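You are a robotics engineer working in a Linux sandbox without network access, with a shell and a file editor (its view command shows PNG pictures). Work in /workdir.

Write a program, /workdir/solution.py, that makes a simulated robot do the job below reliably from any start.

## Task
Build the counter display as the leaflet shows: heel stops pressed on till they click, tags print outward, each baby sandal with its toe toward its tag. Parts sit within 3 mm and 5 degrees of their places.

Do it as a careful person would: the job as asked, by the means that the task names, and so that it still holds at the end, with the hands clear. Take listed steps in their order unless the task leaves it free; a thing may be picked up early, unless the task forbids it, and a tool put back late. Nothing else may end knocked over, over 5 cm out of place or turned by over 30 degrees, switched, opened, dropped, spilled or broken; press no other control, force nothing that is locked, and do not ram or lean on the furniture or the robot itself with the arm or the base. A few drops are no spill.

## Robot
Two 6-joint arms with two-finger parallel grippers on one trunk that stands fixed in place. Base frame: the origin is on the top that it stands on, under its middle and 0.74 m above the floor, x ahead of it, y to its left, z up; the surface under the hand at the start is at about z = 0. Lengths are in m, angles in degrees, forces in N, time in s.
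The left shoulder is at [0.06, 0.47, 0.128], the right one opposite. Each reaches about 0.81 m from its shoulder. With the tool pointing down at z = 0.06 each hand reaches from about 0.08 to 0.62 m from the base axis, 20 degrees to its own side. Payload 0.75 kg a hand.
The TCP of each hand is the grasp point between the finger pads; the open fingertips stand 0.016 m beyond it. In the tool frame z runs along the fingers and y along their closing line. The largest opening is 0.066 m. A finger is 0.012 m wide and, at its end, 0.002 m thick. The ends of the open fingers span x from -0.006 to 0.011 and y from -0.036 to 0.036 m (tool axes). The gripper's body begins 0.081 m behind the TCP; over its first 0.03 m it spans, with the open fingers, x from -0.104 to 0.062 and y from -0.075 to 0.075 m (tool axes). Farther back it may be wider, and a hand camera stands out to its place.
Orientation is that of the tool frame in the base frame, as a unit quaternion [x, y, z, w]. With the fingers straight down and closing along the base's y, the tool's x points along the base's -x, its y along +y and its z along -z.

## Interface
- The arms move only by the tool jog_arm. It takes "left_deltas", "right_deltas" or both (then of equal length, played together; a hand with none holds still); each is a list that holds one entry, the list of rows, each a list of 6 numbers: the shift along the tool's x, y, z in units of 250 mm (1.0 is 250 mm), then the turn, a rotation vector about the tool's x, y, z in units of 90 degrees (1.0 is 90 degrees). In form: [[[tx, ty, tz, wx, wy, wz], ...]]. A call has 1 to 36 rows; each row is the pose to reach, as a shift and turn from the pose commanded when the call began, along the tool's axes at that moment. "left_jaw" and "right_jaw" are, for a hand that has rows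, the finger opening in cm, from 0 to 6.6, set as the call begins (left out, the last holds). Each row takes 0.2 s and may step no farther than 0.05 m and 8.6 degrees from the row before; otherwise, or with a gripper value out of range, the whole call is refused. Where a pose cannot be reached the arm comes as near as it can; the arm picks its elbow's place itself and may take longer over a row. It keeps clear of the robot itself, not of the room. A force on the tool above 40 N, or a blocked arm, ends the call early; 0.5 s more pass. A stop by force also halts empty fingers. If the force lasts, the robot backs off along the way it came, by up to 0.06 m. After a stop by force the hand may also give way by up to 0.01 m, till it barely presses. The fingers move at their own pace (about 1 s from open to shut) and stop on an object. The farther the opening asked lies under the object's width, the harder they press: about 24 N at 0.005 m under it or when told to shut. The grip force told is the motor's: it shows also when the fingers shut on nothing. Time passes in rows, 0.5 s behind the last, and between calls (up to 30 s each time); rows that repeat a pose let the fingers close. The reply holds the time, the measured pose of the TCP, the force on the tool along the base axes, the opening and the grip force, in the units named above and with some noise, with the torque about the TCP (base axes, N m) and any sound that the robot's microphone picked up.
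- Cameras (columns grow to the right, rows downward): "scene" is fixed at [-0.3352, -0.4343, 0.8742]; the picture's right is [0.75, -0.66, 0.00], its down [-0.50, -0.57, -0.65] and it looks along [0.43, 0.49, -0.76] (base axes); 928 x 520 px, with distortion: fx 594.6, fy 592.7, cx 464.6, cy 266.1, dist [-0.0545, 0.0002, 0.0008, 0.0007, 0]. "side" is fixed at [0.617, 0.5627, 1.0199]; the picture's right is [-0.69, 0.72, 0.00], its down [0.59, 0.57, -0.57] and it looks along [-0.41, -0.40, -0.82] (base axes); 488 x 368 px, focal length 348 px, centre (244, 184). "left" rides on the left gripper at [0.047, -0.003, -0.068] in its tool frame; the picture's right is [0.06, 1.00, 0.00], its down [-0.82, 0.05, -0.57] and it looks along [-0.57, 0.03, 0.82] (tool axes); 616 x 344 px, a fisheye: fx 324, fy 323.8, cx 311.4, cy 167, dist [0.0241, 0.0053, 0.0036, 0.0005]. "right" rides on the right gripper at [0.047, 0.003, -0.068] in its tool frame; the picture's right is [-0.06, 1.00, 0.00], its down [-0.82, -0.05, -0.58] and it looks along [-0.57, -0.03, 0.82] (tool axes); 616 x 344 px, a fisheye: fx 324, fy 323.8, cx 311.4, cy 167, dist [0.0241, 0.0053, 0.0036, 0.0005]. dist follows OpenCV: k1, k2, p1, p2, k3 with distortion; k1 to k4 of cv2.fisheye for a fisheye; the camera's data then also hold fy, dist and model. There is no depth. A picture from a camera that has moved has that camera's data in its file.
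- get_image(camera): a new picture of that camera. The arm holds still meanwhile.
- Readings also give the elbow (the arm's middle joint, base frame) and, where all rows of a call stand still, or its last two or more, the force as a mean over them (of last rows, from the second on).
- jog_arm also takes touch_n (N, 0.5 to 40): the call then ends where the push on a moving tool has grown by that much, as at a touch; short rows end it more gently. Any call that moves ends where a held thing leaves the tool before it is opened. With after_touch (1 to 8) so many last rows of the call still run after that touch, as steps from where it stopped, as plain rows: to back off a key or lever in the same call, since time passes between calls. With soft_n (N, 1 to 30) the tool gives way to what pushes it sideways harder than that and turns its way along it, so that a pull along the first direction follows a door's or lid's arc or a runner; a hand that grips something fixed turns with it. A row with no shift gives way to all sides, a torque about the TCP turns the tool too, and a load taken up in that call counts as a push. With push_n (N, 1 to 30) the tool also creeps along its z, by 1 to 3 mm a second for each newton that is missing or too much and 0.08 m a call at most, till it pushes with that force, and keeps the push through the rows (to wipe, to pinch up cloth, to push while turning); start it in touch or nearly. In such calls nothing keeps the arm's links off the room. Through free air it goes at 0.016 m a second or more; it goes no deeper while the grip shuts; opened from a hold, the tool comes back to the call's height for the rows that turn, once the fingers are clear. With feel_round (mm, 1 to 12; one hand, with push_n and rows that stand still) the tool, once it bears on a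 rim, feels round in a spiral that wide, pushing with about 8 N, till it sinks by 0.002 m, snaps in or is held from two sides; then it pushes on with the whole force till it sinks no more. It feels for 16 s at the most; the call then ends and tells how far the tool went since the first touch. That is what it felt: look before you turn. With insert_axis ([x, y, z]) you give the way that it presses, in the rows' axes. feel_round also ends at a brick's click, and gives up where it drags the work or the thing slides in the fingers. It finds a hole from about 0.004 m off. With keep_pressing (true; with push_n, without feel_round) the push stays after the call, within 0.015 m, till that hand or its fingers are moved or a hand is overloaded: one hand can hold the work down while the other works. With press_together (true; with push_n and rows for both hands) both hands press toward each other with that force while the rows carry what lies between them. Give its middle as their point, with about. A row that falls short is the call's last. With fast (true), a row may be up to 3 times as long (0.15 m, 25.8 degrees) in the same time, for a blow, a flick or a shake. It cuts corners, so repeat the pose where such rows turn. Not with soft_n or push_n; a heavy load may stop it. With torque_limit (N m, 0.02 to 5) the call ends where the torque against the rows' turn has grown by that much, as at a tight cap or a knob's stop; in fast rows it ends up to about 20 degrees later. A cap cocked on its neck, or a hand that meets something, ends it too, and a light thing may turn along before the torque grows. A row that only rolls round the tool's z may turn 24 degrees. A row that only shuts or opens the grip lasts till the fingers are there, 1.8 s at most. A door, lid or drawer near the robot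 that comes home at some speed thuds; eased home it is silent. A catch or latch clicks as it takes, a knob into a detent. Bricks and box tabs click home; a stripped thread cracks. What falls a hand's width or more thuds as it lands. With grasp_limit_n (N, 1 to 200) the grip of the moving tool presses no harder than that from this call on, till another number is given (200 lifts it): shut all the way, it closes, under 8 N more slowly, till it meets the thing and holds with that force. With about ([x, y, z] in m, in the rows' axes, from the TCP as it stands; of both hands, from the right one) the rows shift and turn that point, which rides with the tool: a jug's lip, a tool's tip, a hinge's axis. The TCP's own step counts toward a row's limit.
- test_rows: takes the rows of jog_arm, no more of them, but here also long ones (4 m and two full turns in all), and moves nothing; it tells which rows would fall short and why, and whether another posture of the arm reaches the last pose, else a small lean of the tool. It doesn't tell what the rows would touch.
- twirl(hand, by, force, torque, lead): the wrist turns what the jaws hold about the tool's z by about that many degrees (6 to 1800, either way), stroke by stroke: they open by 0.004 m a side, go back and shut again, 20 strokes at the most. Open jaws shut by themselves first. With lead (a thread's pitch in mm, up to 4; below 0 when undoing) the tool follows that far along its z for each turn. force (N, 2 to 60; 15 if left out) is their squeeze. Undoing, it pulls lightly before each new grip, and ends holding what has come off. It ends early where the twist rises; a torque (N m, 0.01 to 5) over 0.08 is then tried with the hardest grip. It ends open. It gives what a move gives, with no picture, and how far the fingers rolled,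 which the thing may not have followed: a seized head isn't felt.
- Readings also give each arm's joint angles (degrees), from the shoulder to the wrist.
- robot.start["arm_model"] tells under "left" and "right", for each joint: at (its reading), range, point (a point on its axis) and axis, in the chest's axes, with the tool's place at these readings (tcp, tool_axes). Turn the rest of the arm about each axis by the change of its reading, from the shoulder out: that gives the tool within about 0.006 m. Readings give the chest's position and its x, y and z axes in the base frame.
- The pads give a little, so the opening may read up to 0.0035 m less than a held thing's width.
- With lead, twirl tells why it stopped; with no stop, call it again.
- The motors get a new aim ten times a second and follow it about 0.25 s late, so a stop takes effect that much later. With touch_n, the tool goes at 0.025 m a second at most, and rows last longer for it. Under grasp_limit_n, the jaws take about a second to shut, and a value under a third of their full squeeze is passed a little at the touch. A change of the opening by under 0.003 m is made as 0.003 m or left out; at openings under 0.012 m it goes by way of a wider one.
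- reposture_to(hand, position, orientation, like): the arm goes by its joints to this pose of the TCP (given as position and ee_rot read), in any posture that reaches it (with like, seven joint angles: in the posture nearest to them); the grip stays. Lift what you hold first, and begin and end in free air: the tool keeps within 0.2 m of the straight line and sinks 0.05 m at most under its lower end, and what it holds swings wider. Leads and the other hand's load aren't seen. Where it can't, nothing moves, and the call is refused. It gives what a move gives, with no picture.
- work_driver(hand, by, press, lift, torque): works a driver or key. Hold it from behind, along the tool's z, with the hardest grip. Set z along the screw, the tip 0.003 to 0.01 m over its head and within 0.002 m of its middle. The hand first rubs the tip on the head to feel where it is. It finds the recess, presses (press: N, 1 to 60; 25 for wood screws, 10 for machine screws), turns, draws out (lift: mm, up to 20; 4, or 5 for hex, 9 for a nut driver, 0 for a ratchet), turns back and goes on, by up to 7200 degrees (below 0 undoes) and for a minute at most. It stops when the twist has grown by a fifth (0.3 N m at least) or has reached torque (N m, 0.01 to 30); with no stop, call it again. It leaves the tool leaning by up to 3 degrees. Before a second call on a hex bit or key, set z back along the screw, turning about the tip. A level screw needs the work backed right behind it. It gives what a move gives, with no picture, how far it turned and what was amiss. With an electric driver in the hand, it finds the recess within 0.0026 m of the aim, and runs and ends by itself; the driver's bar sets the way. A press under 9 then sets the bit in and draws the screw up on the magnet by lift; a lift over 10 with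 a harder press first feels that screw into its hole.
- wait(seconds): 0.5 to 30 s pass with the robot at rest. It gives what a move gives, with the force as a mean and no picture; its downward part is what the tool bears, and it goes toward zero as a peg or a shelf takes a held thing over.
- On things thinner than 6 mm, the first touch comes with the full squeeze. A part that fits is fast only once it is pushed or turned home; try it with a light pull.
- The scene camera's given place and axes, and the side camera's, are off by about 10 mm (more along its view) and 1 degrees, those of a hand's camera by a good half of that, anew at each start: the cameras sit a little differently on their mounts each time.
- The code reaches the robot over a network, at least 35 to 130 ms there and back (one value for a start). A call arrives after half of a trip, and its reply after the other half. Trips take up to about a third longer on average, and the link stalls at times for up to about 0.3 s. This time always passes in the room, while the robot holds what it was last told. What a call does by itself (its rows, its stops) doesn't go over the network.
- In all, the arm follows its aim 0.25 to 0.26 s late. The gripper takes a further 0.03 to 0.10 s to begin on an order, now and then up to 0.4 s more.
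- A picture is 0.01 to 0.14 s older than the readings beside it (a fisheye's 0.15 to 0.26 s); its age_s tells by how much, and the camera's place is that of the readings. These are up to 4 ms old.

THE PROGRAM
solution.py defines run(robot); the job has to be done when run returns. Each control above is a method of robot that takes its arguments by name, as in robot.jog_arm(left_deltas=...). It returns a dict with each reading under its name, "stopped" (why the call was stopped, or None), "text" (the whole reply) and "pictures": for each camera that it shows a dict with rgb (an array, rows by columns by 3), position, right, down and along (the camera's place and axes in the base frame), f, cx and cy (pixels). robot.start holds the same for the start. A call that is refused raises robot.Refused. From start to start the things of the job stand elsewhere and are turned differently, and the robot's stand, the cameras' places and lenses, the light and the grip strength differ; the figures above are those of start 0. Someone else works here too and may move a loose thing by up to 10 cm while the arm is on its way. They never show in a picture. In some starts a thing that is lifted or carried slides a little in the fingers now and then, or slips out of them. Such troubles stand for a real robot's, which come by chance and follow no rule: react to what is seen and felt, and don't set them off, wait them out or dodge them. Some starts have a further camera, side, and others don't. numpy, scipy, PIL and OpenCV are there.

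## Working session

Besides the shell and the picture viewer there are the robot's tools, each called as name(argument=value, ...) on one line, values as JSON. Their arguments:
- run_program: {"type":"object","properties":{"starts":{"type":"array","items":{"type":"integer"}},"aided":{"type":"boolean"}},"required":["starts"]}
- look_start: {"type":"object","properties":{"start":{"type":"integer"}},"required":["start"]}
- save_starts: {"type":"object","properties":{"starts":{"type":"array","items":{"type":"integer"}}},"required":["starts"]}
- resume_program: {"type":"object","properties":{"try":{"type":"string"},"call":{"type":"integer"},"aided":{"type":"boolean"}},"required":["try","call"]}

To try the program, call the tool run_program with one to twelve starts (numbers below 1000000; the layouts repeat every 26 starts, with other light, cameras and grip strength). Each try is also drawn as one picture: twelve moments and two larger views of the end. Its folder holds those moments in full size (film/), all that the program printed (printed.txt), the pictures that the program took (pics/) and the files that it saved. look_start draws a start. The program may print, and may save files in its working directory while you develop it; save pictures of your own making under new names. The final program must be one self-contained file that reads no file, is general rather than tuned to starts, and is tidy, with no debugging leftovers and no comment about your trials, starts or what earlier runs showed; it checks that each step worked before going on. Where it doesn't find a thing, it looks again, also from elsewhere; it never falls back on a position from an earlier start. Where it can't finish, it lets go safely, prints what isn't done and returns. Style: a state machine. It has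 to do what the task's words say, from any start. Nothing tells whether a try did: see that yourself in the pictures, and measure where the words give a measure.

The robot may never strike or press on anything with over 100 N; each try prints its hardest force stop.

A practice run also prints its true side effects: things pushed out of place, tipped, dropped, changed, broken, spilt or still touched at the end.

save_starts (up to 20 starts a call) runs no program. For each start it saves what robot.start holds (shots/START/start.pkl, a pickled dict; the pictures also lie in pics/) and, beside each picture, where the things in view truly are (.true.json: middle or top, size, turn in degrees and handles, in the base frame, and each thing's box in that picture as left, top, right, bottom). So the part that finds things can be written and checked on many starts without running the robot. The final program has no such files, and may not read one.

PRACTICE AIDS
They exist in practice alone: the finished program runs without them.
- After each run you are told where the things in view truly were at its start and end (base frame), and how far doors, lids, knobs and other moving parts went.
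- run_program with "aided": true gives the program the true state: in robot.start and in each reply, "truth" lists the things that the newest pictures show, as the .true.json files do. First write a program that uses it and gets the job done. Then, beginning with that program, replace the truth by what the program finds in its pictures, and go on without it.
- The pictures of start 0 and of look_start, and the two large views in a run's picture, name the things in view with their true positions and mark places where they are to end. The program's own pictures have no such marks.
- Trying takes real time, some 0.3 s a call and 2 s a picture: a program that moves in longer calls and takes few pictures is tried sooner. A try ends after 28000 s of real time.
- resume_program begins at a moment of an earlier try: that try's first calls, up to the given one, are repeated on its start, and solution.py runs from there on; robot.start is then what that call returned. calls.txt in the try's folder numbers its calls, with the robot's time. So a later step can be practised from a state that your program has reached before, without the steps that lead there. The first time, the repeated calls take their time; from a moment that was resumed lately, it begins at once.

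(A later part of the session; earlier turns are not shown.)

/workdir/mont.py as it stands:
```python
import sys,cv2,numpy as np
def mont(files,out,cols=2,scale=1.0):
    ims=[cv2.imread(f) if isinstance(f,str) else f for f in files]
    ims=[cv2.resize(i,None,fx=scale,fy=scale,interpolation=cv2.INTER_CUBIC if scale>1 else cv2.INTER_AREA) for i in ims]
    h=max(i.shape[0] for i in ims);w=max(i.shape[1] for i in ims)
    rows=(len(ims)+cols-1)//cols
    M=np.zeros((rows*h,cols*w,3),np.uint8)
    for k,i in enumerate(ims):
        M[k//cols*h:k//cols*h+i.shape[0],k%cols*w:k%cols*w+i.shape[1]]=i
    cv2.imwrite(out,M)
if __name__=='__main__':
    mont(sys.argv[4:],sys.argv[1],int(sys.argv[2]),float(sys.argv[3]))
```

```bash
cd /workdir; cat > stat.py <<'E'
import json,glob,pickle,numpy as np
import matplotlib
E
rm stat.py; python3 -c "import matplotlib; print(matplotlib.__version__)"; python3 -c "import mujoco"; pip list 2>/dev/null | head -40
cat > st1.py <<'E'
import json,glob,pickle,numpy as np
from collections import defaultdict
D=defaultdict(list)
for s in range(26):
    t=json.load(open(f'shots/{s}/pics/000_scene.true.json'))['things']
    cnt=defaultdict(int)
    for x in t:
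        D[x['name']].append(x['centre']+x['size']+[x['yaw']]); cnt[x['name']]+=1
        ks=set(x)-{'name','centre','size','yaw','tilt','foot_top_z','box'}
        if ks: print(s,x)
    d=pickle.load(open(f'shots/{s}/start.pkl','rb'))
    print(s,dict(cnt),list(d['pictures']),d['left_position'],d['right_position'],d['pictures']['scene']['rgb'].shape,d['pictures']['left']['rgb'].shape,d['pictures']['left']['f'],d['pictures']['scene']['position'], d['arm_model']['left']['point'][0])
for k,v in D.items():
    v=np.array(v);print(k,len(v),v.min(0),v.max(0))
E
python3 st1.py
```

```text
0 {'short post': 2, 'display shelf': 3, 'article tag': 3, 'baby sandal': 3, 'medium post': 2, 'tall post': 2, 'heel stop': 1} ['scene', 'right', 'left', 'side'] [0.3042, 0.1795, 0.2465] [0.3293, -0.1258, 0.217] (520, 928, 3) (344, 616, 3) 324.0 [-0.3352 -0.4343  0.8742] [0.06, 0.47, -0.048]
1 {'short post': 2, 'display shelf': 3, 'article tag': 3, 'baby sandal': 3, 'medium post': 2, 'tall post': 2, 'heel stop': 1} ['scene', 'right', 'left', 'side'] [0.3719, 0.395, 0.2671] [0.2853, -0.0436, 0.2463] (520, 928, 3) (344, 616, 3) 324.0 [-0.1486  0.7242  0.9131] [0.06, 0.47, -0.048]
2 {'short post': 2, 'display shelf': 3, 'article tag': 3, 'baby sandal': 3, 'medium post': 2, 'tall post': 2, 'heel stop': 1} ['scene', 'right', 'left', 'side'] [0.395, 0.4698, 0.2029] [0.3052, -0.2863, 0.3266] (520, 928, 3) (344, 616, 3) 324.0 [-0.0306  0.478   0.973 ] [0.06, 0.47, -0.048]
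3 {'short post': 2, 'display shelf': 3, 'article tag': 3, 'baby sandal': 3, 'medium post': 2, 'tall post': 2, 'heel stop': 1} ['scene', 'right', 'left', 'side'] [0.3478, 0.0595, 0.2161] [0.3445, -0.2367, 0.2589] (520, 928, 3) (344, 616, 3) 324.0 [ 0.6068 -0.5622  0.7997] [0.06, 0.47, -0.048]
4 {'short post': 2, 'display shelf': 3, 'article tag': 3, 'baby sandal': 3, 'medium post': 2, 'tall post': 2, 'heel stop': 1} ['scene', 'right', 'left', 'side'] [0.3242, 0.1381, 0.2166] [0.3112, -0.1649, 0.2623] (520, 928, 3) (344, 616, 3) 324.0 [-0.1618 -0.5471  1.2175] [0.06, 0.47, -0.048]
5 {'short post': 2, 'display shelf': 3, 'article tag': 3, 'baby sandal': 3, 'medium post': 2, 'tall post': 2, 'heel stop': 1} ['scene', 'right', 'left', 'side'] [0.2758, 0.0844, 0.2713] [0.3021, -0.1824, 0.2608] (520, 928, 3) (344, 616, 3) 324.0 [0.5894 0.6265 0.898 ] [0.06, 0.47, -0.048]
6 {'short post': 2, 'display shelf': 3, 'article tag': 3, 'baby sandal': 3, 'medium post': 2, 'tall post': 2, 'heel stop': 1} ['scene', 'right', 'left', 'side'] [0.3643, 0.2035, 0.217] [0.3324, -0.115, 0.2166] (520, 928, 3) (344, 616, 3) 324.0 [-0.0769  0.7213  0.914 ] [0.06, 0.47, -0.048]
7 {'short post': 2, 'display shelf': 3, 'article tag': 3, 'baby sandal': 3, 'medium post': 2, 'tall post': 2, 'heel stop': 1} ['scene', 'right', 'left', 'side'] [0.37, 0.1917, 0.2167] [0.3268, -0.1324, 0.2166] (520, 928, 3) (344, 616, 3) 324.0 [-0.0918  0.0146  0.6346] [0.06, 0.47, -0.048]
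8 {'short post': 2, 'display shelf': 3, 'article tag': 3, 'baby sandal': 3, 'medium post': 2, 'tall post': 2, 'heel stop': 1} ['scene', 'right', 'left', 'side'] [0.3322, 0.1173, 0.2167] [0.3544, -0.2198, 0.2177] (520, 928, 3) (344, 616, 3) 324.0 [-0.0969  0.5416  0.9002] [0.06, 0.47, -0.048]
9 {'short post': 2, 'display shelf': 3, 'article tag': 3, 'baby sandal': 3, 'medium post': 2, 'tall post': 2, 'heel stop': 1} ['scene', 'right', 'left', 'side'] [0.3746, 0.1833, 0.2167] [0.3372, -0.1021, 0.2163] (520, 928, 3) (344, 616, 3) 324.0 [-0.3788 -0.6198  0.5754] [0.06, 0.47, -0.048]
10 {'short post': 2, 'display shelf': 3, 'article tag': 3, 'baby sandal': 3, 'medium post': 2, 'tall post': 2, 'heel stop': 1} ['scene', 'right', 'left', 'side'] [0.309, 0.2822, 0.3024] [0.2828, -0.0544, 0.2526] (520, 928, 3) (344, 616, 3) 324.0 [ 0.4677 -0.4109  0.9652] [0.06, 0.47, -0.048]
11 {'short post': 2, 'display shelf': 3, 'article tag': 3, 'baby sandal': 3, 'medium post': 2, 'tall post': 2, 'heel stop': 1} ['scene', 'right', 'left', 'side'] [0.3981, 0.6013, 0.2056] [0.2734, -0.2247, 0.3315] (520, 928, 3) (344, 616, 3) 324.0 [ 0.2822 -0.5851  0.9743] [0.06, 0.47, -0.048]
12 {'short post': 2, 'display shelf': 3, 'article tag': 3, 'baby sandal': 3, 'medium post': 2, 'tall post': 2, 'heel stop': 1} ['scene', 'right', 'left', 'side'] [0.397, 0.4693, 0.2879] [0.3391, -0.3992, 0.2941] (520, 928, 3) (344, 616, 3) 324.0 [-0.175  -0.7099  0.9215] [0.06, 0.47, -0.048]
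13 {'short post': 2, 'display shelf': 3, 'article tag': 3, 'baby sandal': 3, 'medium post': 2, 'tall post': 2, 'heel stop': 1} ['scene', 'right', 'left', 'side'] [0.3018, 0.1846, 0.2939] [0.3454, -0.0727, 0.2156] (520, 928, 3) (344, 616, 3) 324.0 [ 0.5802 -0.3572  0.9568] [0.06, 0.47, -0.048]
14 {'short post': 2, 'display shelf': 3, 'article tag': 3, 'baby sandal': 3, 'medium post': 2, 'tall post': 2, 'heel stop': 1} ['scene', 'right', 'left', 'side'] [0.3212, 0.1456, 0.2169] [0.3243, -0.1381, 0.217] (520, 928, 3) (344, 616, 3) 324.0 [-0.294   0.6413  0.7864] [0.06, 0.47, -0.048]
15 {'short post': 2, 'display shelf': 3, 'article tag': 3, 'baby sandal': 3, 'medium post': 2, 'tall post': 2, 'heel stop': 1} ['scene', 'right', 'left', 'side'] [0.2877, -0.0085, 0.2147] [0.3773, -0.4476, 0.2558] (520, 928, 3) (344, 616, 3) 324.0 [ 0.411  -0.7155  0.9595] [0.06, 0.47, -0.048]
16 {'short post': 2, 'display shelf': 3, 'article tag': 3, 'baby sandal': 3, 'medium post': 2, 'tall post': 2, 'heel stop': 1} ['scene', 'right', 'left', 'side'] [0.3501, 0.0419, 0.2156] [0.3387, -0.2442, 0.255] (520, 928, 3) (344, 616, 3) 324.0 [-0.3271 -0.6065  0.6515] [0.06, 0.47, -0.048]
17 {'short post': 2, 'display shelf': 3, 'article tag': 3, 'baby sandal': 3, 'medium post': 2, 'tall post': 2, 'heel stop': 1} ['scene', 'right', 'left', 'side'] [0.3247, 0.1367, 0.2167] [0.3078, -0.1716, 0.2545] (520, 928, 3) (344, 616, 3) 324.0 [0.539  0.5099 0.8885] [0.06, 0.47, -0.048]
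18 {'short post': 2, 'display shelf': 3, 'article tag': 3, 'baby sandal': 3, 'medium post': 2, 'tall post': 2, 'heel stop': 1} ['scene', 'right', 'left', 'side'] [0.3037, 0.1807, 0.2493] [0.3391, -0.093, 0.2158] (520, 928, 3) (344, 616, 3) 324.0 [ 0.0091 -0.5017  0.9008] [0.06, 0.47, -0.048]
19 {'short post': 2, 'display shelf': 3, 'article tag': 3, 'baby sandal': 3, 'medium post': 2, 'tall post': 2, 'heel stop': 1} ['scene', 'right', 'left', 'side'] [0.2816, 0.2141, 0.3009] [0.2863, -0.0363, 0.2431] (520, 928, 3) (344, 616, 3) 324.0 [-0.0654  0.3874  1.4087] [0.06, 0.47, -0.048]
20 {'short post': 2, 'display shelf': 3, 'article tag': 3, 'baby sandal': 3, 'medium post': 2, 'tall post': 2, 'heel stop': 1} ['scene', 'right', 'left', 'side'] [0.3511, 0.0329, 0.2158] [0.3159, -0.2742, 0.3057] (520, 928, 3) (344, 616, 3) 324.0 [ 0.6097 -0.3739  1.1194] [0.06, 0.47, -0.048]
21 {'short post': 2, 'display shelf': 3, 'article tag': 3, 'baby sandal': 3, 'medium post': 2, 'tall post': 2, 'heel stop': 1} ['scene', 'right', 'left', 'side'] [0.3475, 0.0598, 0.2155] [0.368, -0.1958, 0.217] (520, 928, 3) (344, 616, 3) 324.0 [-0.1268 -0.0664  1.1388] [0.06, 0.47, -0.048]
22 {'short post': 2, 'display shelf': 3, 'article tag': 3, 'baby sandal': 3, 'medium post': 2, 'tall post': 2, 'heel stop': 1} ['scene', 'right', 'left', 'side'] [0.323, 0.1412, 0.2167] [0.3259, -0.136, 0.2387] (520, 928, 3) (344, 616, 3) 324.0 [ 0.4975 -0.4952  0.9015] [0.06, 0.47, -0.048]
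23 {'short post': 2, 'display shelf': 3, 'article tag': 3, 'baby sandal': 3, 'medium post': 2, 'tall post': 2, 'heel stop': 1} ['scene', 'right', 'left', 'side'] [0.3428, 0.08, 0.216] [0.3453, -0.2335, 0.2174] (520, 928, 3) (344, 616, 3) 324.0 [ 0.4258 -0.602   0.9241] [0.06, 0.47, -0.048]
24 {'short post': 2, 'display shelf': 3, 'article tag': 3, 'baby sandal': 3, 'medium post': 2, 'tall post': 2, 'heel stop': 1} ['scene', 'right', 'left', 'side'] [0.3393, 0.0946, 0.258] [0.3026, -0.1816, 0.2597] (520, 928, 3) (344, 616, 3) 324.0 [-0.0888  0.0019  0.6357] [0.06, 0.47, -0.048]
25 {'short post': 2, 'display shelf': 3, 'article tag': 3, 'baby sandal': 3, 'medium post': 2, 'tall post': 2, 'heel stop': 1} ['scene', 'right', 'left', 'side'] [0.3953, 0.4695, 0.2032] [0.2993, -0.3877, 0.3322] (520, 928, 3) (344, 616, 3) 324.0 [-0.26    0.4927  0.8008] [0.06, 0.47, -0.048]
short post 52 [ 1.66e-01 -4.28e-01  2.40e-02  2.60e-02  2.60e-02  4.80e-02 -1.78e+02] [6.42e-01 4.66e-01 2.40e-02 2.60e-02 2.60e-02 4.80e-02 1.66e+02]
display shelf 78 [ 6.00e-02  8.10e-02  9.00e-03  5.80e-02  1.76e-01  1.70e-02 -1.66e+02] [6.27e-01 6.02e-01 9.00e-03 5.80e-02 1.76e-01 1.70e-02 1.78e+02]
article tag 78 [ 1.10e-01 -5.93e-01  1.70e-02  4.40e-02  9.00e-03  3.40e-02 -1.79e+02] [6.57e-01 2.80e-02 1.70e-02 4.40e-02 9.00e-03 3.40e-02 1.78e+02]
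baby sandal 78 [ 5.20e-02 -6.18e-01  2.40e-02  4.70e-02  1.35e-01  4.70e-02 -1.71e+02] [ 4.95e-01 -5.20e-02  2.80e-02  4.80e-02  1.35e-01  5.50e-02  1.80e+02]
medium post 52 [ 1.80e-01 -1.02e-01  4.20e-02  2.60e-02  2.60e-02  8.30e-02 -1.79e+02] [6.76e-01 5.48e-01 4.20e-02 2.60e-02 2.60e-02 8.30e-02 1.67e+02]
tall post 52 [ 3.36e-01  1.23e-01  5.90e-02  2.60e-02  2.60e-02  1.18e-01 -1.26e+02] [ 5.78e-01  4.82e-01  5.90e-02  2.60e-02  2.60e-02  1.18e-01 -5.20e+01]
heel stop 26 [ 2.82e-01 -4.49e-01  1.10e-02  2.00e-02  2.00e-02  2.20e-02 -1.39e+02] [6.20e-01 2.00e-02 1.10e-02 2.00e-02 2.00e-02 2.20e-02 1.79e+02]Traceback (most recent call last):
  File "<string>", line 1, in <module>
    import matplotlib; print(matplotlib.__version__)
    ^^^^^^^^^^^^^^^^^
ModuleNotFoundError: No module named 'matplotlib'
```

```bash
cd /workdir; cat > lay.py <<'E'
import json,cv2,numpy as np
from mont import mont
ims=[]
S=330
def P(x,y): return (int((0.72-y)*S),int((0.78-x)*S))
for s in range(26):
    t=json.load(open(f'shots/{s}/pics/000_scene.true.json'))['things']
    im=np.full((int(.86*S),int(1.44*S),3),230,np.uint8)
    for sy in(.47,-.47): cv2.circle(im,P(.06,sy),int(.095*S),(90,90,90),-1)
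    cv2.circle(im,P(0,0),int(.045*S),(90,90,90),-1)
    for x in np.arange(0,.8,.1): cv2.line(im,P(x,.72),P(x,-.72),(200,200,200))
    for y in np.arange(-.7,.8,.1): cv2.line(im,P(-.1,y),P(.8,y),(200,200,200))
    for x in t:
        c=np.array(x['centre'][:2]);a=np.radians(x['yaw']);R=np.array([[np.cos(a),-np.sin(a)],[np.sin(a),np.cos(a)]])
        col={'short post':(0,200,255),'medium post':(0,140,255),'tall post':(0,0,255),'display shelf':(30,80,150),'article tag':(255,0,0),'baby sandal':(0,150,0),'heel stop':(0,0,0)}[x['name']]
        if 'post' in x['name'] or 'stop' in x['name']: cv2.circle(im,P(*c),int(x['size'][0]/2*S+1),col,-1)
        else:
            pts=[P(*(c+R@(np.array(k)*x['size'][:2])/2)) for k in[(1,1),(1,-1),(-1,-1),(-1,1)]]
            cv2.fillPoly(im,[np.array(pts)],col)
    cv2.putText(im,str(s),(5,25),0,.8,(0,0,0),2);cv2.rectangle(im,(0,0),(im.shape[1]-1,im.shape[0]-1),0)
    ims.append(im)
mont(ims,'v/a.png',4)
E
python3 lay.py
cat > solution.py <<'E'
import numpy as np, cv2, json
from scipy.spatial.transform import Rotation as Rot
def Rq(q): return Rot.from_quat(q).as_matrix()
DOWN=np.diag([-1.,1,-1])
def Rz(d): return Rot.from_euler('z',d,degrees=True).as_matrix()
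def Ry(d): return Rot.from_euler('y',d,degrees=True).as_matrix()
class Arm:
    def __init__(s,robot,h):
        s.r=robot;s.h=h;s.p=np.array(robot.start[h+'_position']);s.R=Rq(robot.start[h+'_ee_rot'])
    def go(s,p,R,jaw=None,**kw):
        p=np.array(p,float)
        d=s.R.T@(p-s.p); w=Rot.from_matrix(s.R.T@R).as_rotvec(degrees=True)
        n=int(max(1,np.ceil(np.linalg.norm(d)/.04),np.ceil(np.linalg.norm(w)/8)))
        rows=[list(d*k/n/.25)+list(w*k/n/90) for k in range(1,n+1)]
        rows+=[rows[-1]]*2
        a={s.h+'_deltas':[rows]}
        if jaw is not None:a[s.h+'_jaw']=jaw
        o=s.r.jog_arm(**a,**kw)
        s.p=p;s.R=R
        print(s.h,'cmd',p.round(4),'err',((np.array(o[s.h+'_position'])-p)*1000).round(1),Rot.from_matrix(Rq(o[s.h+'_ee_rot'])@R.T).as_rotvec(degrees=True).round(2),o[s.h+'_force'],o['stopped'],list(o.get('pictures',{})),o['t'],o[s.h+'_joint angles'])
        return o
def run(robot):
    L=Arm(robot,'left');R=Arm(robot,'right')
    o=R.go([.3,-.4,.3],DOWN); print(o['text'])
    L.go([.33,.1,.28],DOWN);robot.get_image(camera='left')
    L.go([.33,.1,.28],Rz(180)@DOWN) if 0 else None
    for p,a in [([.30,.1,.25],-60),([.40,.1,.22],-70),([.45,.2,.2],-80),([.45,.0,.2],-80),([.45,.2,.12],-70),([.45,.1,.12],-70),([.45,.0,.12],-70)]:
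        if p[2]<.15: p[2]=.2;a=-55
        L.go(p,Ry(a)@DOWN);robot.get_image(camera='left')
    L.go([.33,.1,.25],DOWN)
    for p in [[.33,.12,.12],[.25,.12,.12],[.25,.3,.15],[.25,.3,.06],[.25,.3,.2]]:
        L.go(p,DOWN);o=robot.get_image(camera='left')
    print(o['text'])
    for p in [[.33,-.1,.12],[.42,-.09,.08],[.38,-.22,.08],[.3,-.25,.25]]:
        R.go(p,DOWN);robot.get_image(camera='right')
    robot.get_image(camera='scene')
E
```

```text
(no output)
```

View /workdir/v/a.png

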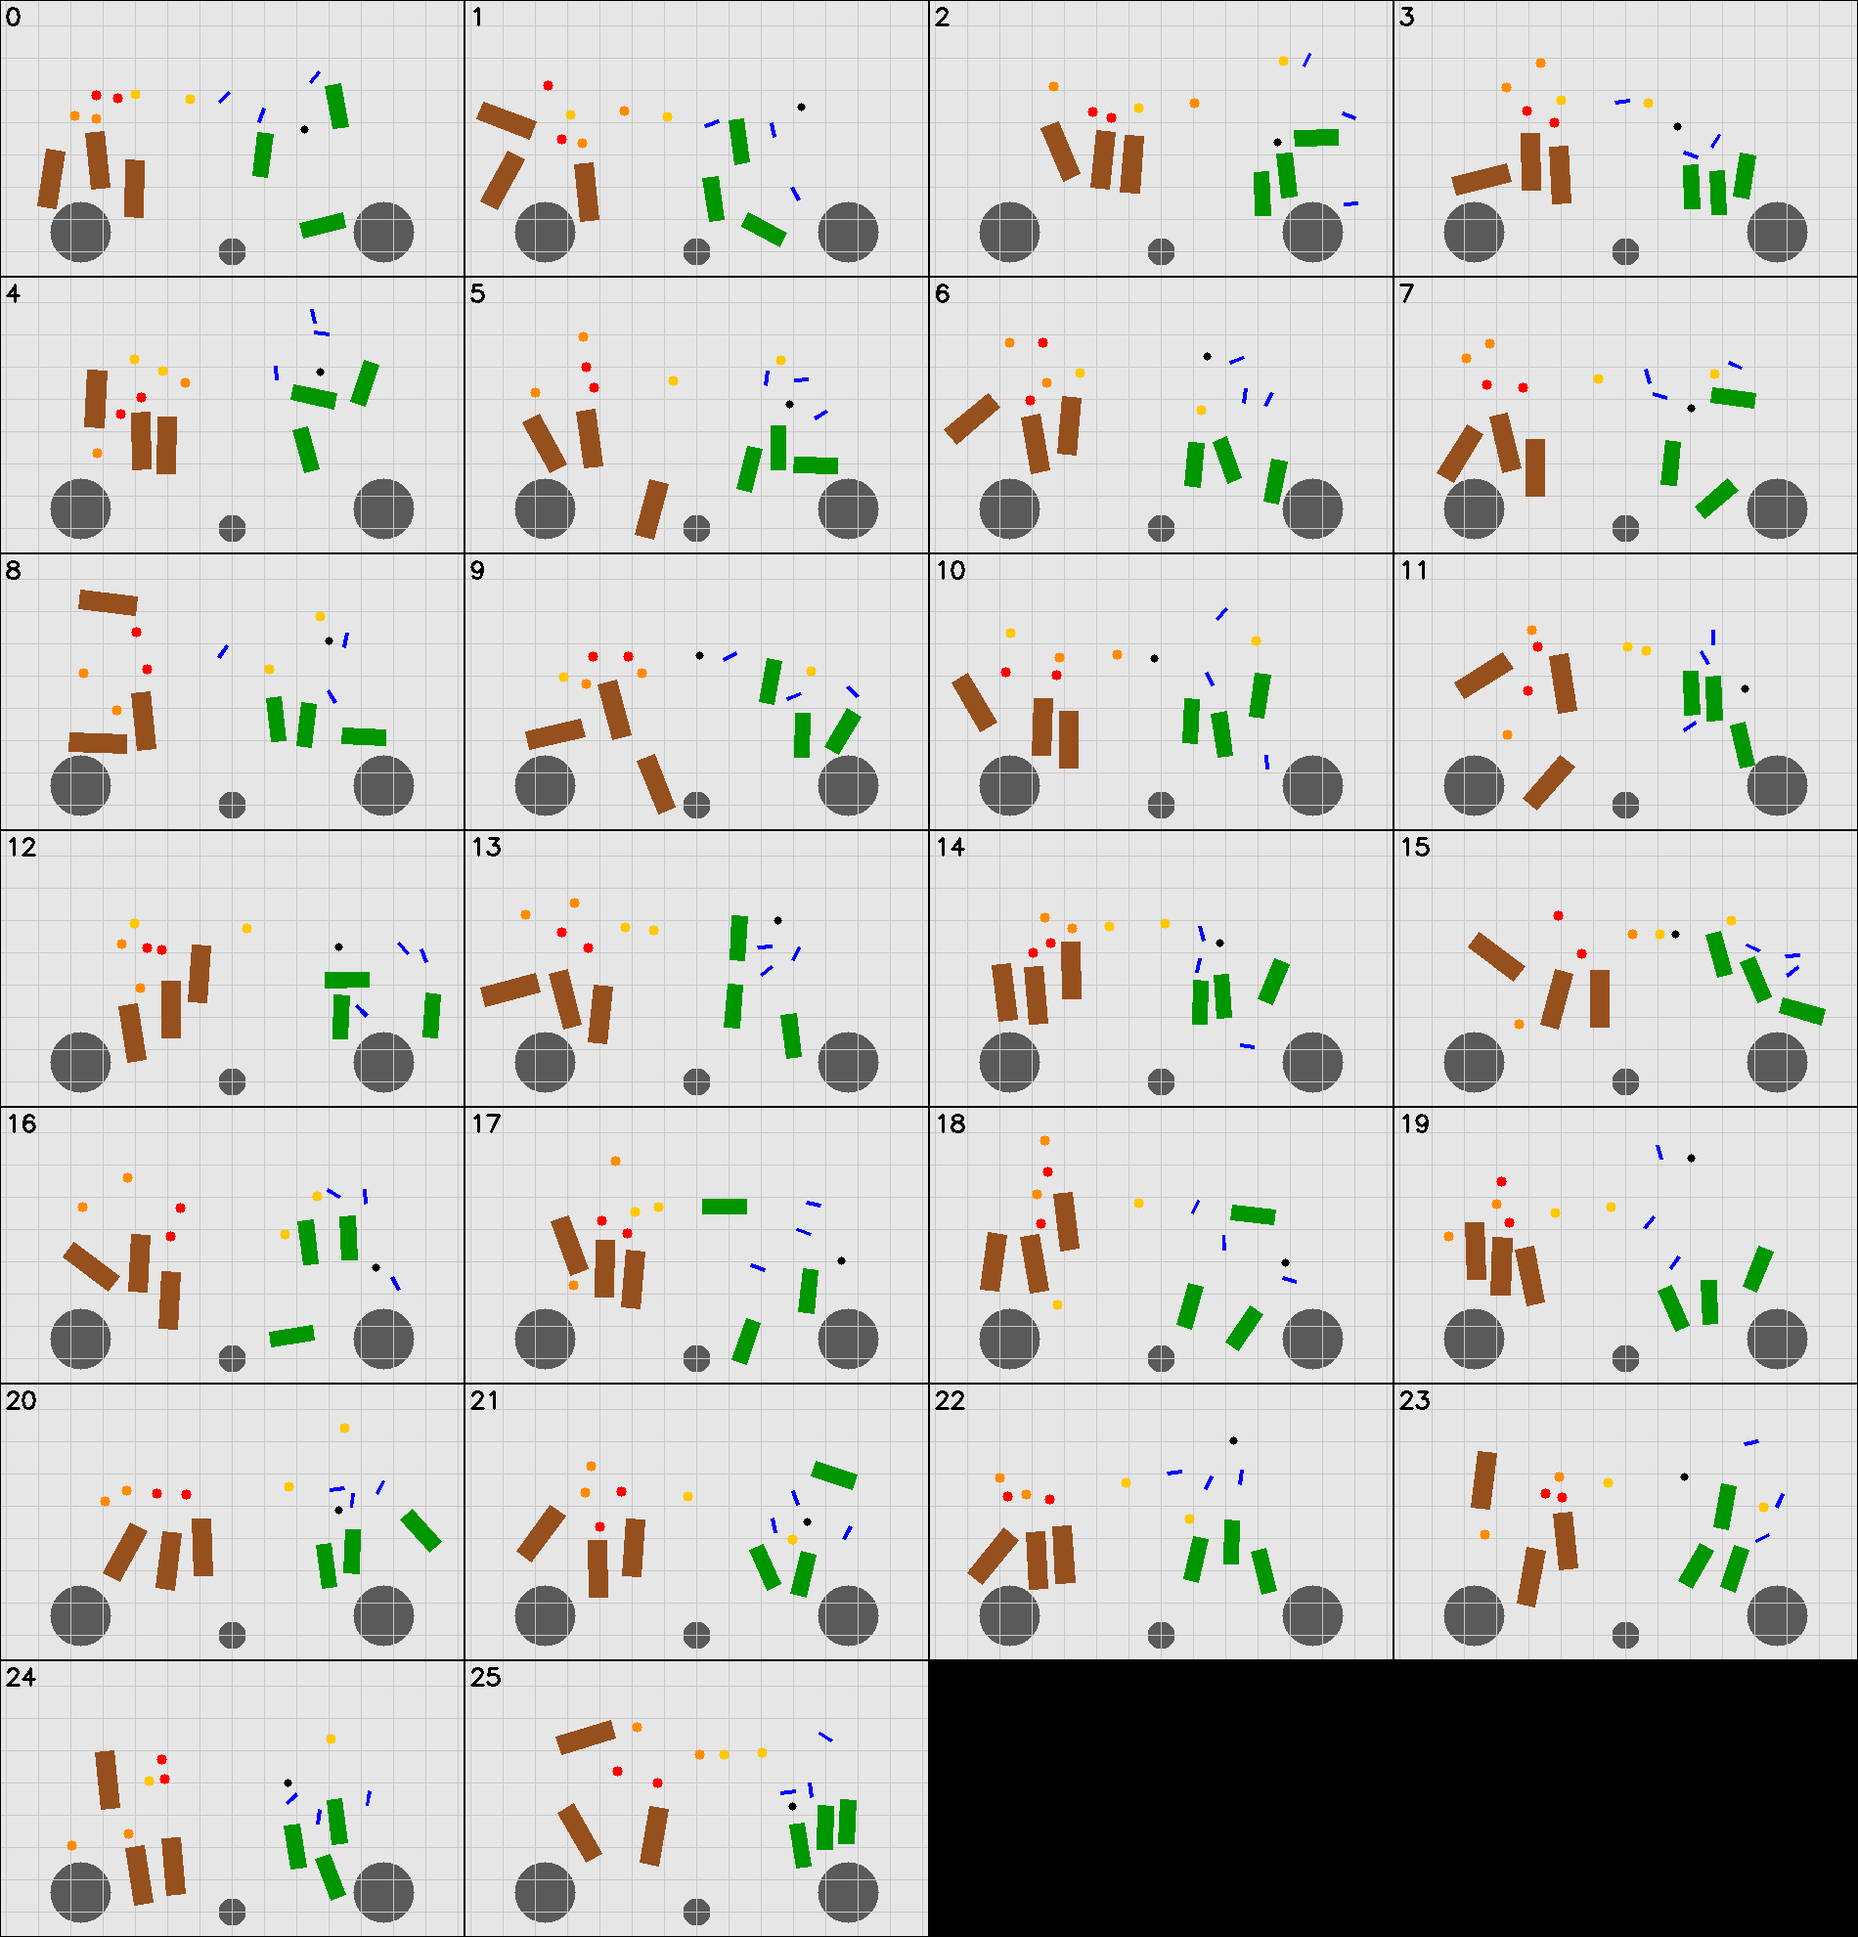

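```bash
cd /workdir; python3 - <<'E'
s=open('solution.py').read()
i=s.index('def run')
s=s[:i]+'''def run(robot):
    L=Arm(robot,'left');R=Arm(robot,'right')
    o=R.go([.3,-.4,.3],DOWN); print(o['text'])
    for p,a in [([.35,.1,.25],-15),([.47,.1,.2],-25),([.52,.22,.2],-25),([.52,.1,.2],-25),([.52,.0,.2],-25),([.49,.0,.12],-25),([.49,.1,.12],-25),([.49,.2,.13],-25),([.45,.2,.2],-25)]:
        L.go(p,Ry(a)@DOWN);robot.get_image(camera='left')
    L.go([.33,.1,.25],DOWN)
    for p,a in [([.33,.12,.12],0),([.25,.12,.12],0),([.25,.12,.15],30),([.25,.3,.15],0),([.25,.3,.06],0),([.25,.3,.2],0)]:
        L.go(p,Ry(a)@DOWN);o=robot.get_image(camera='left')
    print(o['text'])
    for p in [[.33,-.1,.12],[.42,-.09,.08],[.38,-.22,.08],[.3,-.25,.25]]:
        R.go(p,DOWN);robot.get_image(camera='right')
    robot.get_image(camera='scene')
'''
open('solution.py','w').write(s)
E
```

```text
(no output)
```

run_program(starts=[0])

```text
start 0: the program ran to its end; ended at 39 s after 41 calls; force stops 0; side effects: none; picture: runs/004_start0/film.png
truly, at the start (base frame, m): short post middle [0.472, 0.132, 0.024], turned 48.0 degrees; short post middle [0.489, 0.301, 0.024], turned 144.0 degrees; display shelf middle [0.195, 0.303, 0.009], turned -91.0 degrees; article tag middle [0.541, -0.256, 0.017], turned -38.0 degrees; baby sandal middle [0.081, -0.281, 0.028], turned -166.0 degrees; medium post middle [0.421, 0.489, 0.042], turned -59.0 degrees; medium post middle [0.412, 0.423, 0.042], turned 36.0 degrees; display shelf middle [0.283, 0.417, 0.009], turned -84.0 degrees; article tag middle [0.423, -0.091, 0.017], turned 161.0 degrees; baby sandal middle [0.451, -0.324, 0.024], turned 100.0 degrees; tall post middle [0.476, 0.354, 0.059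], turned -70.0 degrees; tall post middle [0.485, 0.421, 0.059], turned -74.0 degrees; display shelf middle [0.225, 0.562, 0.009], turned 81.0 degrees; article tag middle [0.478, 0.025, 0.017], turned 135.0 degrees; baby sandal middle [0.3, -0.095, 0.027], turned 83.0 degrees; heel stop middle [0.38, -0.223, 0.011], turned 16.0 degrees
truly, at the end (base frame, m): short post middle [0.472, 0.132, 0.024], turned 48.0 degrees; short post middle [0.489, 0.301, 0.024], turned 144.0 degrees; display shelf middle [0.195, 0.303, 0.009], turned -91.0 degrees; article tag middle [0.541, -0.256, 0.017], turned -38.0 degrees; baby sandal middle [0.081, -0.281, 0.028], turned -166.0 degrees; medium post middle [0.421, 0.489, 0.042], turned -59.0 degrees; medium post middle [0.412, 0.423, 0.042], turned 36.0 degrees; display shelf middle [0.283, 0.417, 0.009], turned -84.0 degrees; article tag middle [0.423, -0.091, 0.017], turned 161.0 degrees; baby sandal middle [0.451, -0.324, 0.024], turned 100.0 degrees; tall post middle [0.476, 0.354, 0.059], turned -70.0 degrees; tall post middle [0.485, 0.421, 0.059], turned -74.0 degrees; display shelf middle [0.225, 0.562, 0.009], turned 81.0 degrees; article tag middle [0.478, 0.025, 0.017], turned 135.0 degrees; baby sandal middle [0.3, -0.095, 0.027], turned 83.0 degrees; heel stop middle [0.38, -0.223, 0.011], turned 16.0 degrees
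.6  -0.3 -10.6] [0.51 1.21 0.35] [8.3, -5.6, 1.5] None [] 7.9 [33.5, 20.0, 0.0, 73.3, -14.5, 67.5, 37.0]
left cmd [0.52 0.1  0.2 ] err [-1.1 -2.   0.9] [ 0.07  0.29 -0.34] [-8.6, 8.8, -4.3] None [] 9.6 [44.7, 38.6, 0.0, 40.4, -17.1, 83.1, 43.7]
left cmd [0.52 0.   0.2 ] err [-0.2 69.2 -1.8] [ 0.14  0.51 -0.09] [-3.9, 4.4, -1.0] None [] 10.5 [46.8, 52.1, 0.0, 15.5, -17.6, 95.0, 42.3]
left cmd [0.49 0.   0.12] err [  0.8  70.8 -14.4] [1.14 1.35 0.14] [8.7, -10.4, 0.1] None [] 12.2 [49.0, 39.3, 0.0, 57.1, -19.7, 69.5, 53.5]
left cmd [0.49 0.1  0.12] err [  0.3  69.3 -10.4] [0.87 0.99 0.31] [8.1, -6.4, -0.1] None [] 13.9 [41.0, 23.8, 0.0, 83.0, -19.3, 56.8, 49.4]
left cmd [0.49 0.2  0.13] err [-1.5 69.3 -8.3] [0.4  1.1  0.32] [7.5, -4.7, -0.1] None [] 15.6 [30.2, 12.1, 0.0, 98.3, -15.9, 50.0, 38.5]
left cmd [0.45 0.2  0.2 ] err [  0.   71.2 -10.6] [0.53 1.1  0.24] [2.5, -0.5, -2.5] None [] 17.2 [33.0, 2.7, 0.0, 97.5, -15.2, 60.7, 38.4]
left cmd [0.33 0.1  0.25] err [-1.1 72.5 -1.3] [-0.23 -0.34 -0.11] [-5.1, 4.7, -3.9] None [] 19.3 [48.0, 8.1, 0.0, 75.8, -0.1, 95.8, 47.8]
left cmd [0.33 0.12 0.12] err [-1.2 68.4  3.9] [-0.46 -0.57  0.  ] [1.5, 0.5, 2.7] None [] 21.1 [46.3, 8.2, 0.0, 99.8, 0.0, 71.4, 46.3]
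left cmd [0.25 0.12 0.12] err [ 0.8 72.8 -2.5] [0.34 0.23 0.  ] [4.4, -5.3, 0.3] None [] 22.7 [55.5, -0.1, 0.0, 111.8, 0.0, 68.7, 55.5]
left cmd [0.25 0.12 0.15] err [-1.6 72.3  1. ] [-0.03 -0.34 -0.11] [-5.2, 3.9, -2.4] None [] 24.6 [44.0, 10.4, 0.0, 96.6, 20.2, 94.9, 41.7]
left cmd [0.25 0.3  0.15] err [-0.6 70.5 -0.6] [-0.46  0.46  0.  ] [4.1, -1.7, 1.6] None [] 26.6 [27.1, -25.5, 0.0, 130.0, 0.7, 75.8, 26.9]
left cmd [0.25 0.3  0.06] err [ 0.1 70.6  1.8] [-0.69 -0.34  0.23] [-0.1, 0.3, 3.0] None [] 28.3 [27.2, -17.7, 0.0, 142.3, 0.6, 54.8, 27.0]
left cmd [0.25 0.3  0.2 ] err [-2.  72.4 -5.1] [-0.34  0.69 -0.11] [1.0, -0.4, -2.9] None [] 30.2 [26.8, -27.4, 0.0, 122.6, 0.6, 85.3, 26.6]
taken
right cmd [ 0.33 -0.1   0.12] err [-2.3 -0.8  0.6] [-0.34  0.    0.  ] [-4.4, -5.6, -0.2] None [] 33.0 [54.1, 21.2, 0.0, 81.4, -0.1, 77.6, 54.1]
right cmd [ 0.42 -0.09  0.08] err [-0.5 -2.4  2.9] [ 0.   -0.23 -0.23] [-7.2, -6.9, -1.0] None [] 34.7 [46.4, 36.2, 0.0, 63.8, -0.1, 79.9, 46.6]
right cmd [ 0.38 -0.22  0.08] err [-1.1  1.  -3.9] [-0.46  0.46 -0.23] [6.1, 5.6, -1.6] None [] 36.5 [38.3, 15.3, 0.0, 99.6, -0.1, 65.9, 38.4]
right cmd [ 0.3  -0.25  0.25] err [ 0.9 -0.6 -5.2] [-0.57  0.46 -0.23] [1.1, 0.7, -3.7] None [] 38.6 [42.4, -5.8, 0.0, 93.6, -0.1, 93.1, 42.5]
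```

```bash
cd /workdir; ls runs/004_start0 runs/004_start0/pics; head -c 3500 runs/004_start0/printed.txt; cat runs/004_start0/calls.txt | head -12 | cut -c1-300; python3 mont.py v/a.png 3 1 $(ls runs/004_start0/pics/*left.png runs/004_start0/pics/*right.png | grep -v 000)
```

```text
runs/004_start0:
calls.txt
film
film.png
pics
printed.txt
solution.py

runs/004_start0/pics:
000_left.json
000_left.png
000_right.json
000_right.png
000_scene.json
000_scene.png
000_side.json
000_side.png
003_left.json
003_left.png
006_left.json
006_left.png
008_left.json
008_left.png
010_left.json
010_left.png
012_left.json
012_left.png
015_left.json
015_left.png
017_left.json
017_left.png
019_left.json
019_left.png
022_left.json
022_left.png
025_left.json
025_left.png
028_left.json
028_left.png
030_left.json
030_left.png
032_left.json
032_left.png
035_left.json
035_left.png
037_left.json
037_left.png
039_right.json
039_right.png
042_right.json
042_right.png
044_right.json
044_right.png
046_right.json
046_right.png
047_scene.json
047_scene.png
right cmd [ 0.3 -0.4  0.3] err [ 0.7  0.1 -1.3] [ 0.34  0.   -0.11] [3.9, 0.8, 3.2] None [] 2.6 [16.0, -19.1, 0.0, 96.1, 0.4, 102.9, 16.1]
t: 2.6
left_position: [0.3042, 0.1797, 0.2464]
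left_ee_rot: [0.003, 1.0, 0.006, -0.004]
left_force: [0.3, 0.2, 0.8]
left_mean force: [0.81, -0.72, 0.08]
left_torque: [-0.03, 0.04, 0.01]
left_gripper_width: 0.0659
left_finger_force: 0.0
left_joint angles: [49.9, 4.6, 0.0, 80.9, 0.0, 95.4, 49.6]
left_elbow: [0.114, 0.406, 0.4219]
right_position: [0.3007, -0.3999, 0.2987]
right_ee_rot: [0.001, 1.0, 0.003, 0.0]
right_force: [3.9, 0.8, 3.2]
right_mean force: [4.36, 1.29, 2.64]
right_torque: [-0.06, -0.07, -0.02]
right_gripper_width: 0.0659
right_finger_force: 0.2
right_joint angles: [16.0, -19.1, 0.0, 96.1, 0.4, 102.9, 16.1]
right_elbow: [0.0201, -0.4811, 0.4309]
right joints allow a turn about the tool's z of: [160.0, -190.0]
chest position: [0.0002, -0.0001, 0.1279]
chest axes: [[1.0, 0.0, 0.0], [0.0, 1.0, 0.0], [0.0, 0.0, 1.0]]
left cmd [0.35 0.1  0.25] err [-2.1  1.5  0.3] [ 0.13  0.52 -0.1 ] [-4.1, 7.5, -3.6] None [] 4.2 [57.2, 16.5, 0.0, 64.9, -12.1, 90.7, 56.0]
left cmd [0.47 0.1  0.2 ] err [-2.2  0.5 -0.9] [0.17 0.51 0.27] [-5.8, 6.7, -2.4] None [] 6.0 [48.7, 28.1, 0.0, 58.9, -18.8, 77.3, 50.5]
left cmd [0.52 0.22 0.2 ] err [  2.6  -0.3 -10.6] [0.51 1.21 0.35] [8.3, -5.6, 1.5] None [] 7.9 [33.5, 20.0, 0.0, 73.3, -14.5, 67.5, 37.0]
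left cmd [0.52 0.1  0.2 ] err [-1.1 -2.   0.9] [ 0.07  0.29 -0.34] [-8.6, 8.8, -4.3] None [] 9.6 [44.7, 38.6, 0.0, 40.4, -17.1, 83.1, 43.7]
left cmd [0.52 0.   0.2 ] err [-0.2 69.2 -1.8] [ 0.14  0.51 -0.09] [-3.9, 4.4, -1.0] None [] 10.5 [46.8, 52.1, 0.0, 15.5, -17.6, 95.0, 42.3]
left cmd [0.49 0.   0.12] err [  0.8  70.8 -14.4] [1.14 1.35 0.14] [8.7, -10.4, 0.1] None [] 12.2 [49.0, 39.3, 0.0, 57.1, -19.7, 69.5, 53.5]
left cmd [0.49 0.1  0.12] err [  0.3  69.3 -10.4] [0.87 0.99 0.31] [8.1, -6.4, -0.1] None [] 13.9 [41.0, 23.8, 0.0, 83.0, -19.3, 56.8, 49.4]
left cmd [0.49 0.2  0.13] err [-1.5 69.3 -8.3] [0.4  1.1  0.32] [7.5, -4.7, -0.1] None [] 15.6 [30.2, 12.1, 0.0, 98.3, -15.9, 50.0, 38.5]
left cmd [0.45 0.2  0.2 ] err [  0.   71.2 -10.6] [0.53 1.1  0.24] [2.5, -0.5, -2.5] None [] 17.2 [33.0, 2.7, 0.0, 97.5, -15.2, 60.7, 38.4]
left cmd [0.33 0.1  0.25] err [-1.1 72.5 -1.3] [-0.23 -0.34 -0.11] [-5.1, 4.7, -3.9] None [] 19.3 [48.0, 8.1, 0.0, 75.8, -0.1, 95.8, 47.8]
left cmd [0.33 0.12 0.12] err [-1.2 68.4  3.9] [-0.46 -0.57  0.  ] [1.5, 0.5, 2.7] None [] 21.1 [46.3, 8.2, 0.0, 99.8, 0.0, 71.4, 46.3]
left cmd [0.25 0.12 0.12] err [ 0.8 72.8 -2.5] [0.34 0.23 0.  ] [4.4, -5.3, 0.3] None [] 22.7 [55.5, -0.1, 0.0, 111.8, 0.0, 68.7, 55.5]
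left cmd [0.25 0.12 0.15] err [-1.6 72.3  1. ] [-0.03 -0.34 -0.11] [-5.2, 3.9, -2.4] None [] 24.6 [44.0, 10.4, 0.0, 96.6, 20.2, 94.9, 41.7]
left cmd [0.25 0.3  0.15] err [-0.6 70.5 -0.6] [-0.46  0.46  0.  ] [4.1, -1.7, 1.6] None [] 26.6 [27.1, -25.5, 0.0, 130.0, 0.7, 75.8, 26.9]
left cmd [0.25 0.3  0.06] err [ 0.1 70.6  1.8] [-0.69 -0.34  0.23] [-0.1, 0.3, 3.0] None [] 28.3 [27.2, -17.7, 0.0, 142.3, 0.6, 54.8, 27.0]
left cmd [0.25 0.3  0.2 ] err [-2.  72.4 -5.1] [-0.34  0.69 -0.11] [1.0, -0.4, -2.9] None [] 30.2 [26.8, -27.4, 0.0, 122.6, 0.6, 85.3, 26.6]
taken
right cmd [ 0.33 -0.1   0.12] err [-2.3 -0.8  0.6] [-0.34  0.    0.  ] [-4.4, -5.6, -0.2] None [] 33.0 [54.1, 21.2, 0.0, 81.4, -0.1, 77.6, 54.1]
right cmd [ 0.42 -0.09  0.08] err [-0.5 -2.4  2.9] [ 0.   -0.23 -0.23] [-7.2, -6.9, -1.0] None [] 34.7 [46.4, 36.2, 0.0, 63.8, -0.1, 79.9, 46.61 2.6 s jog_arm
2 4.2 s jog_arm
3 4.2 s get_image
4 6.0 s jog_arm
5 6.1 s get_image
6 7.9 s jog_arm
7 8.0 s get_image
8 9.6 s jog_arm
9 9.6 s get_image
10 10.5 s jog_arm
11 10.5 s get_image
12 12.2 s jog_arm
```

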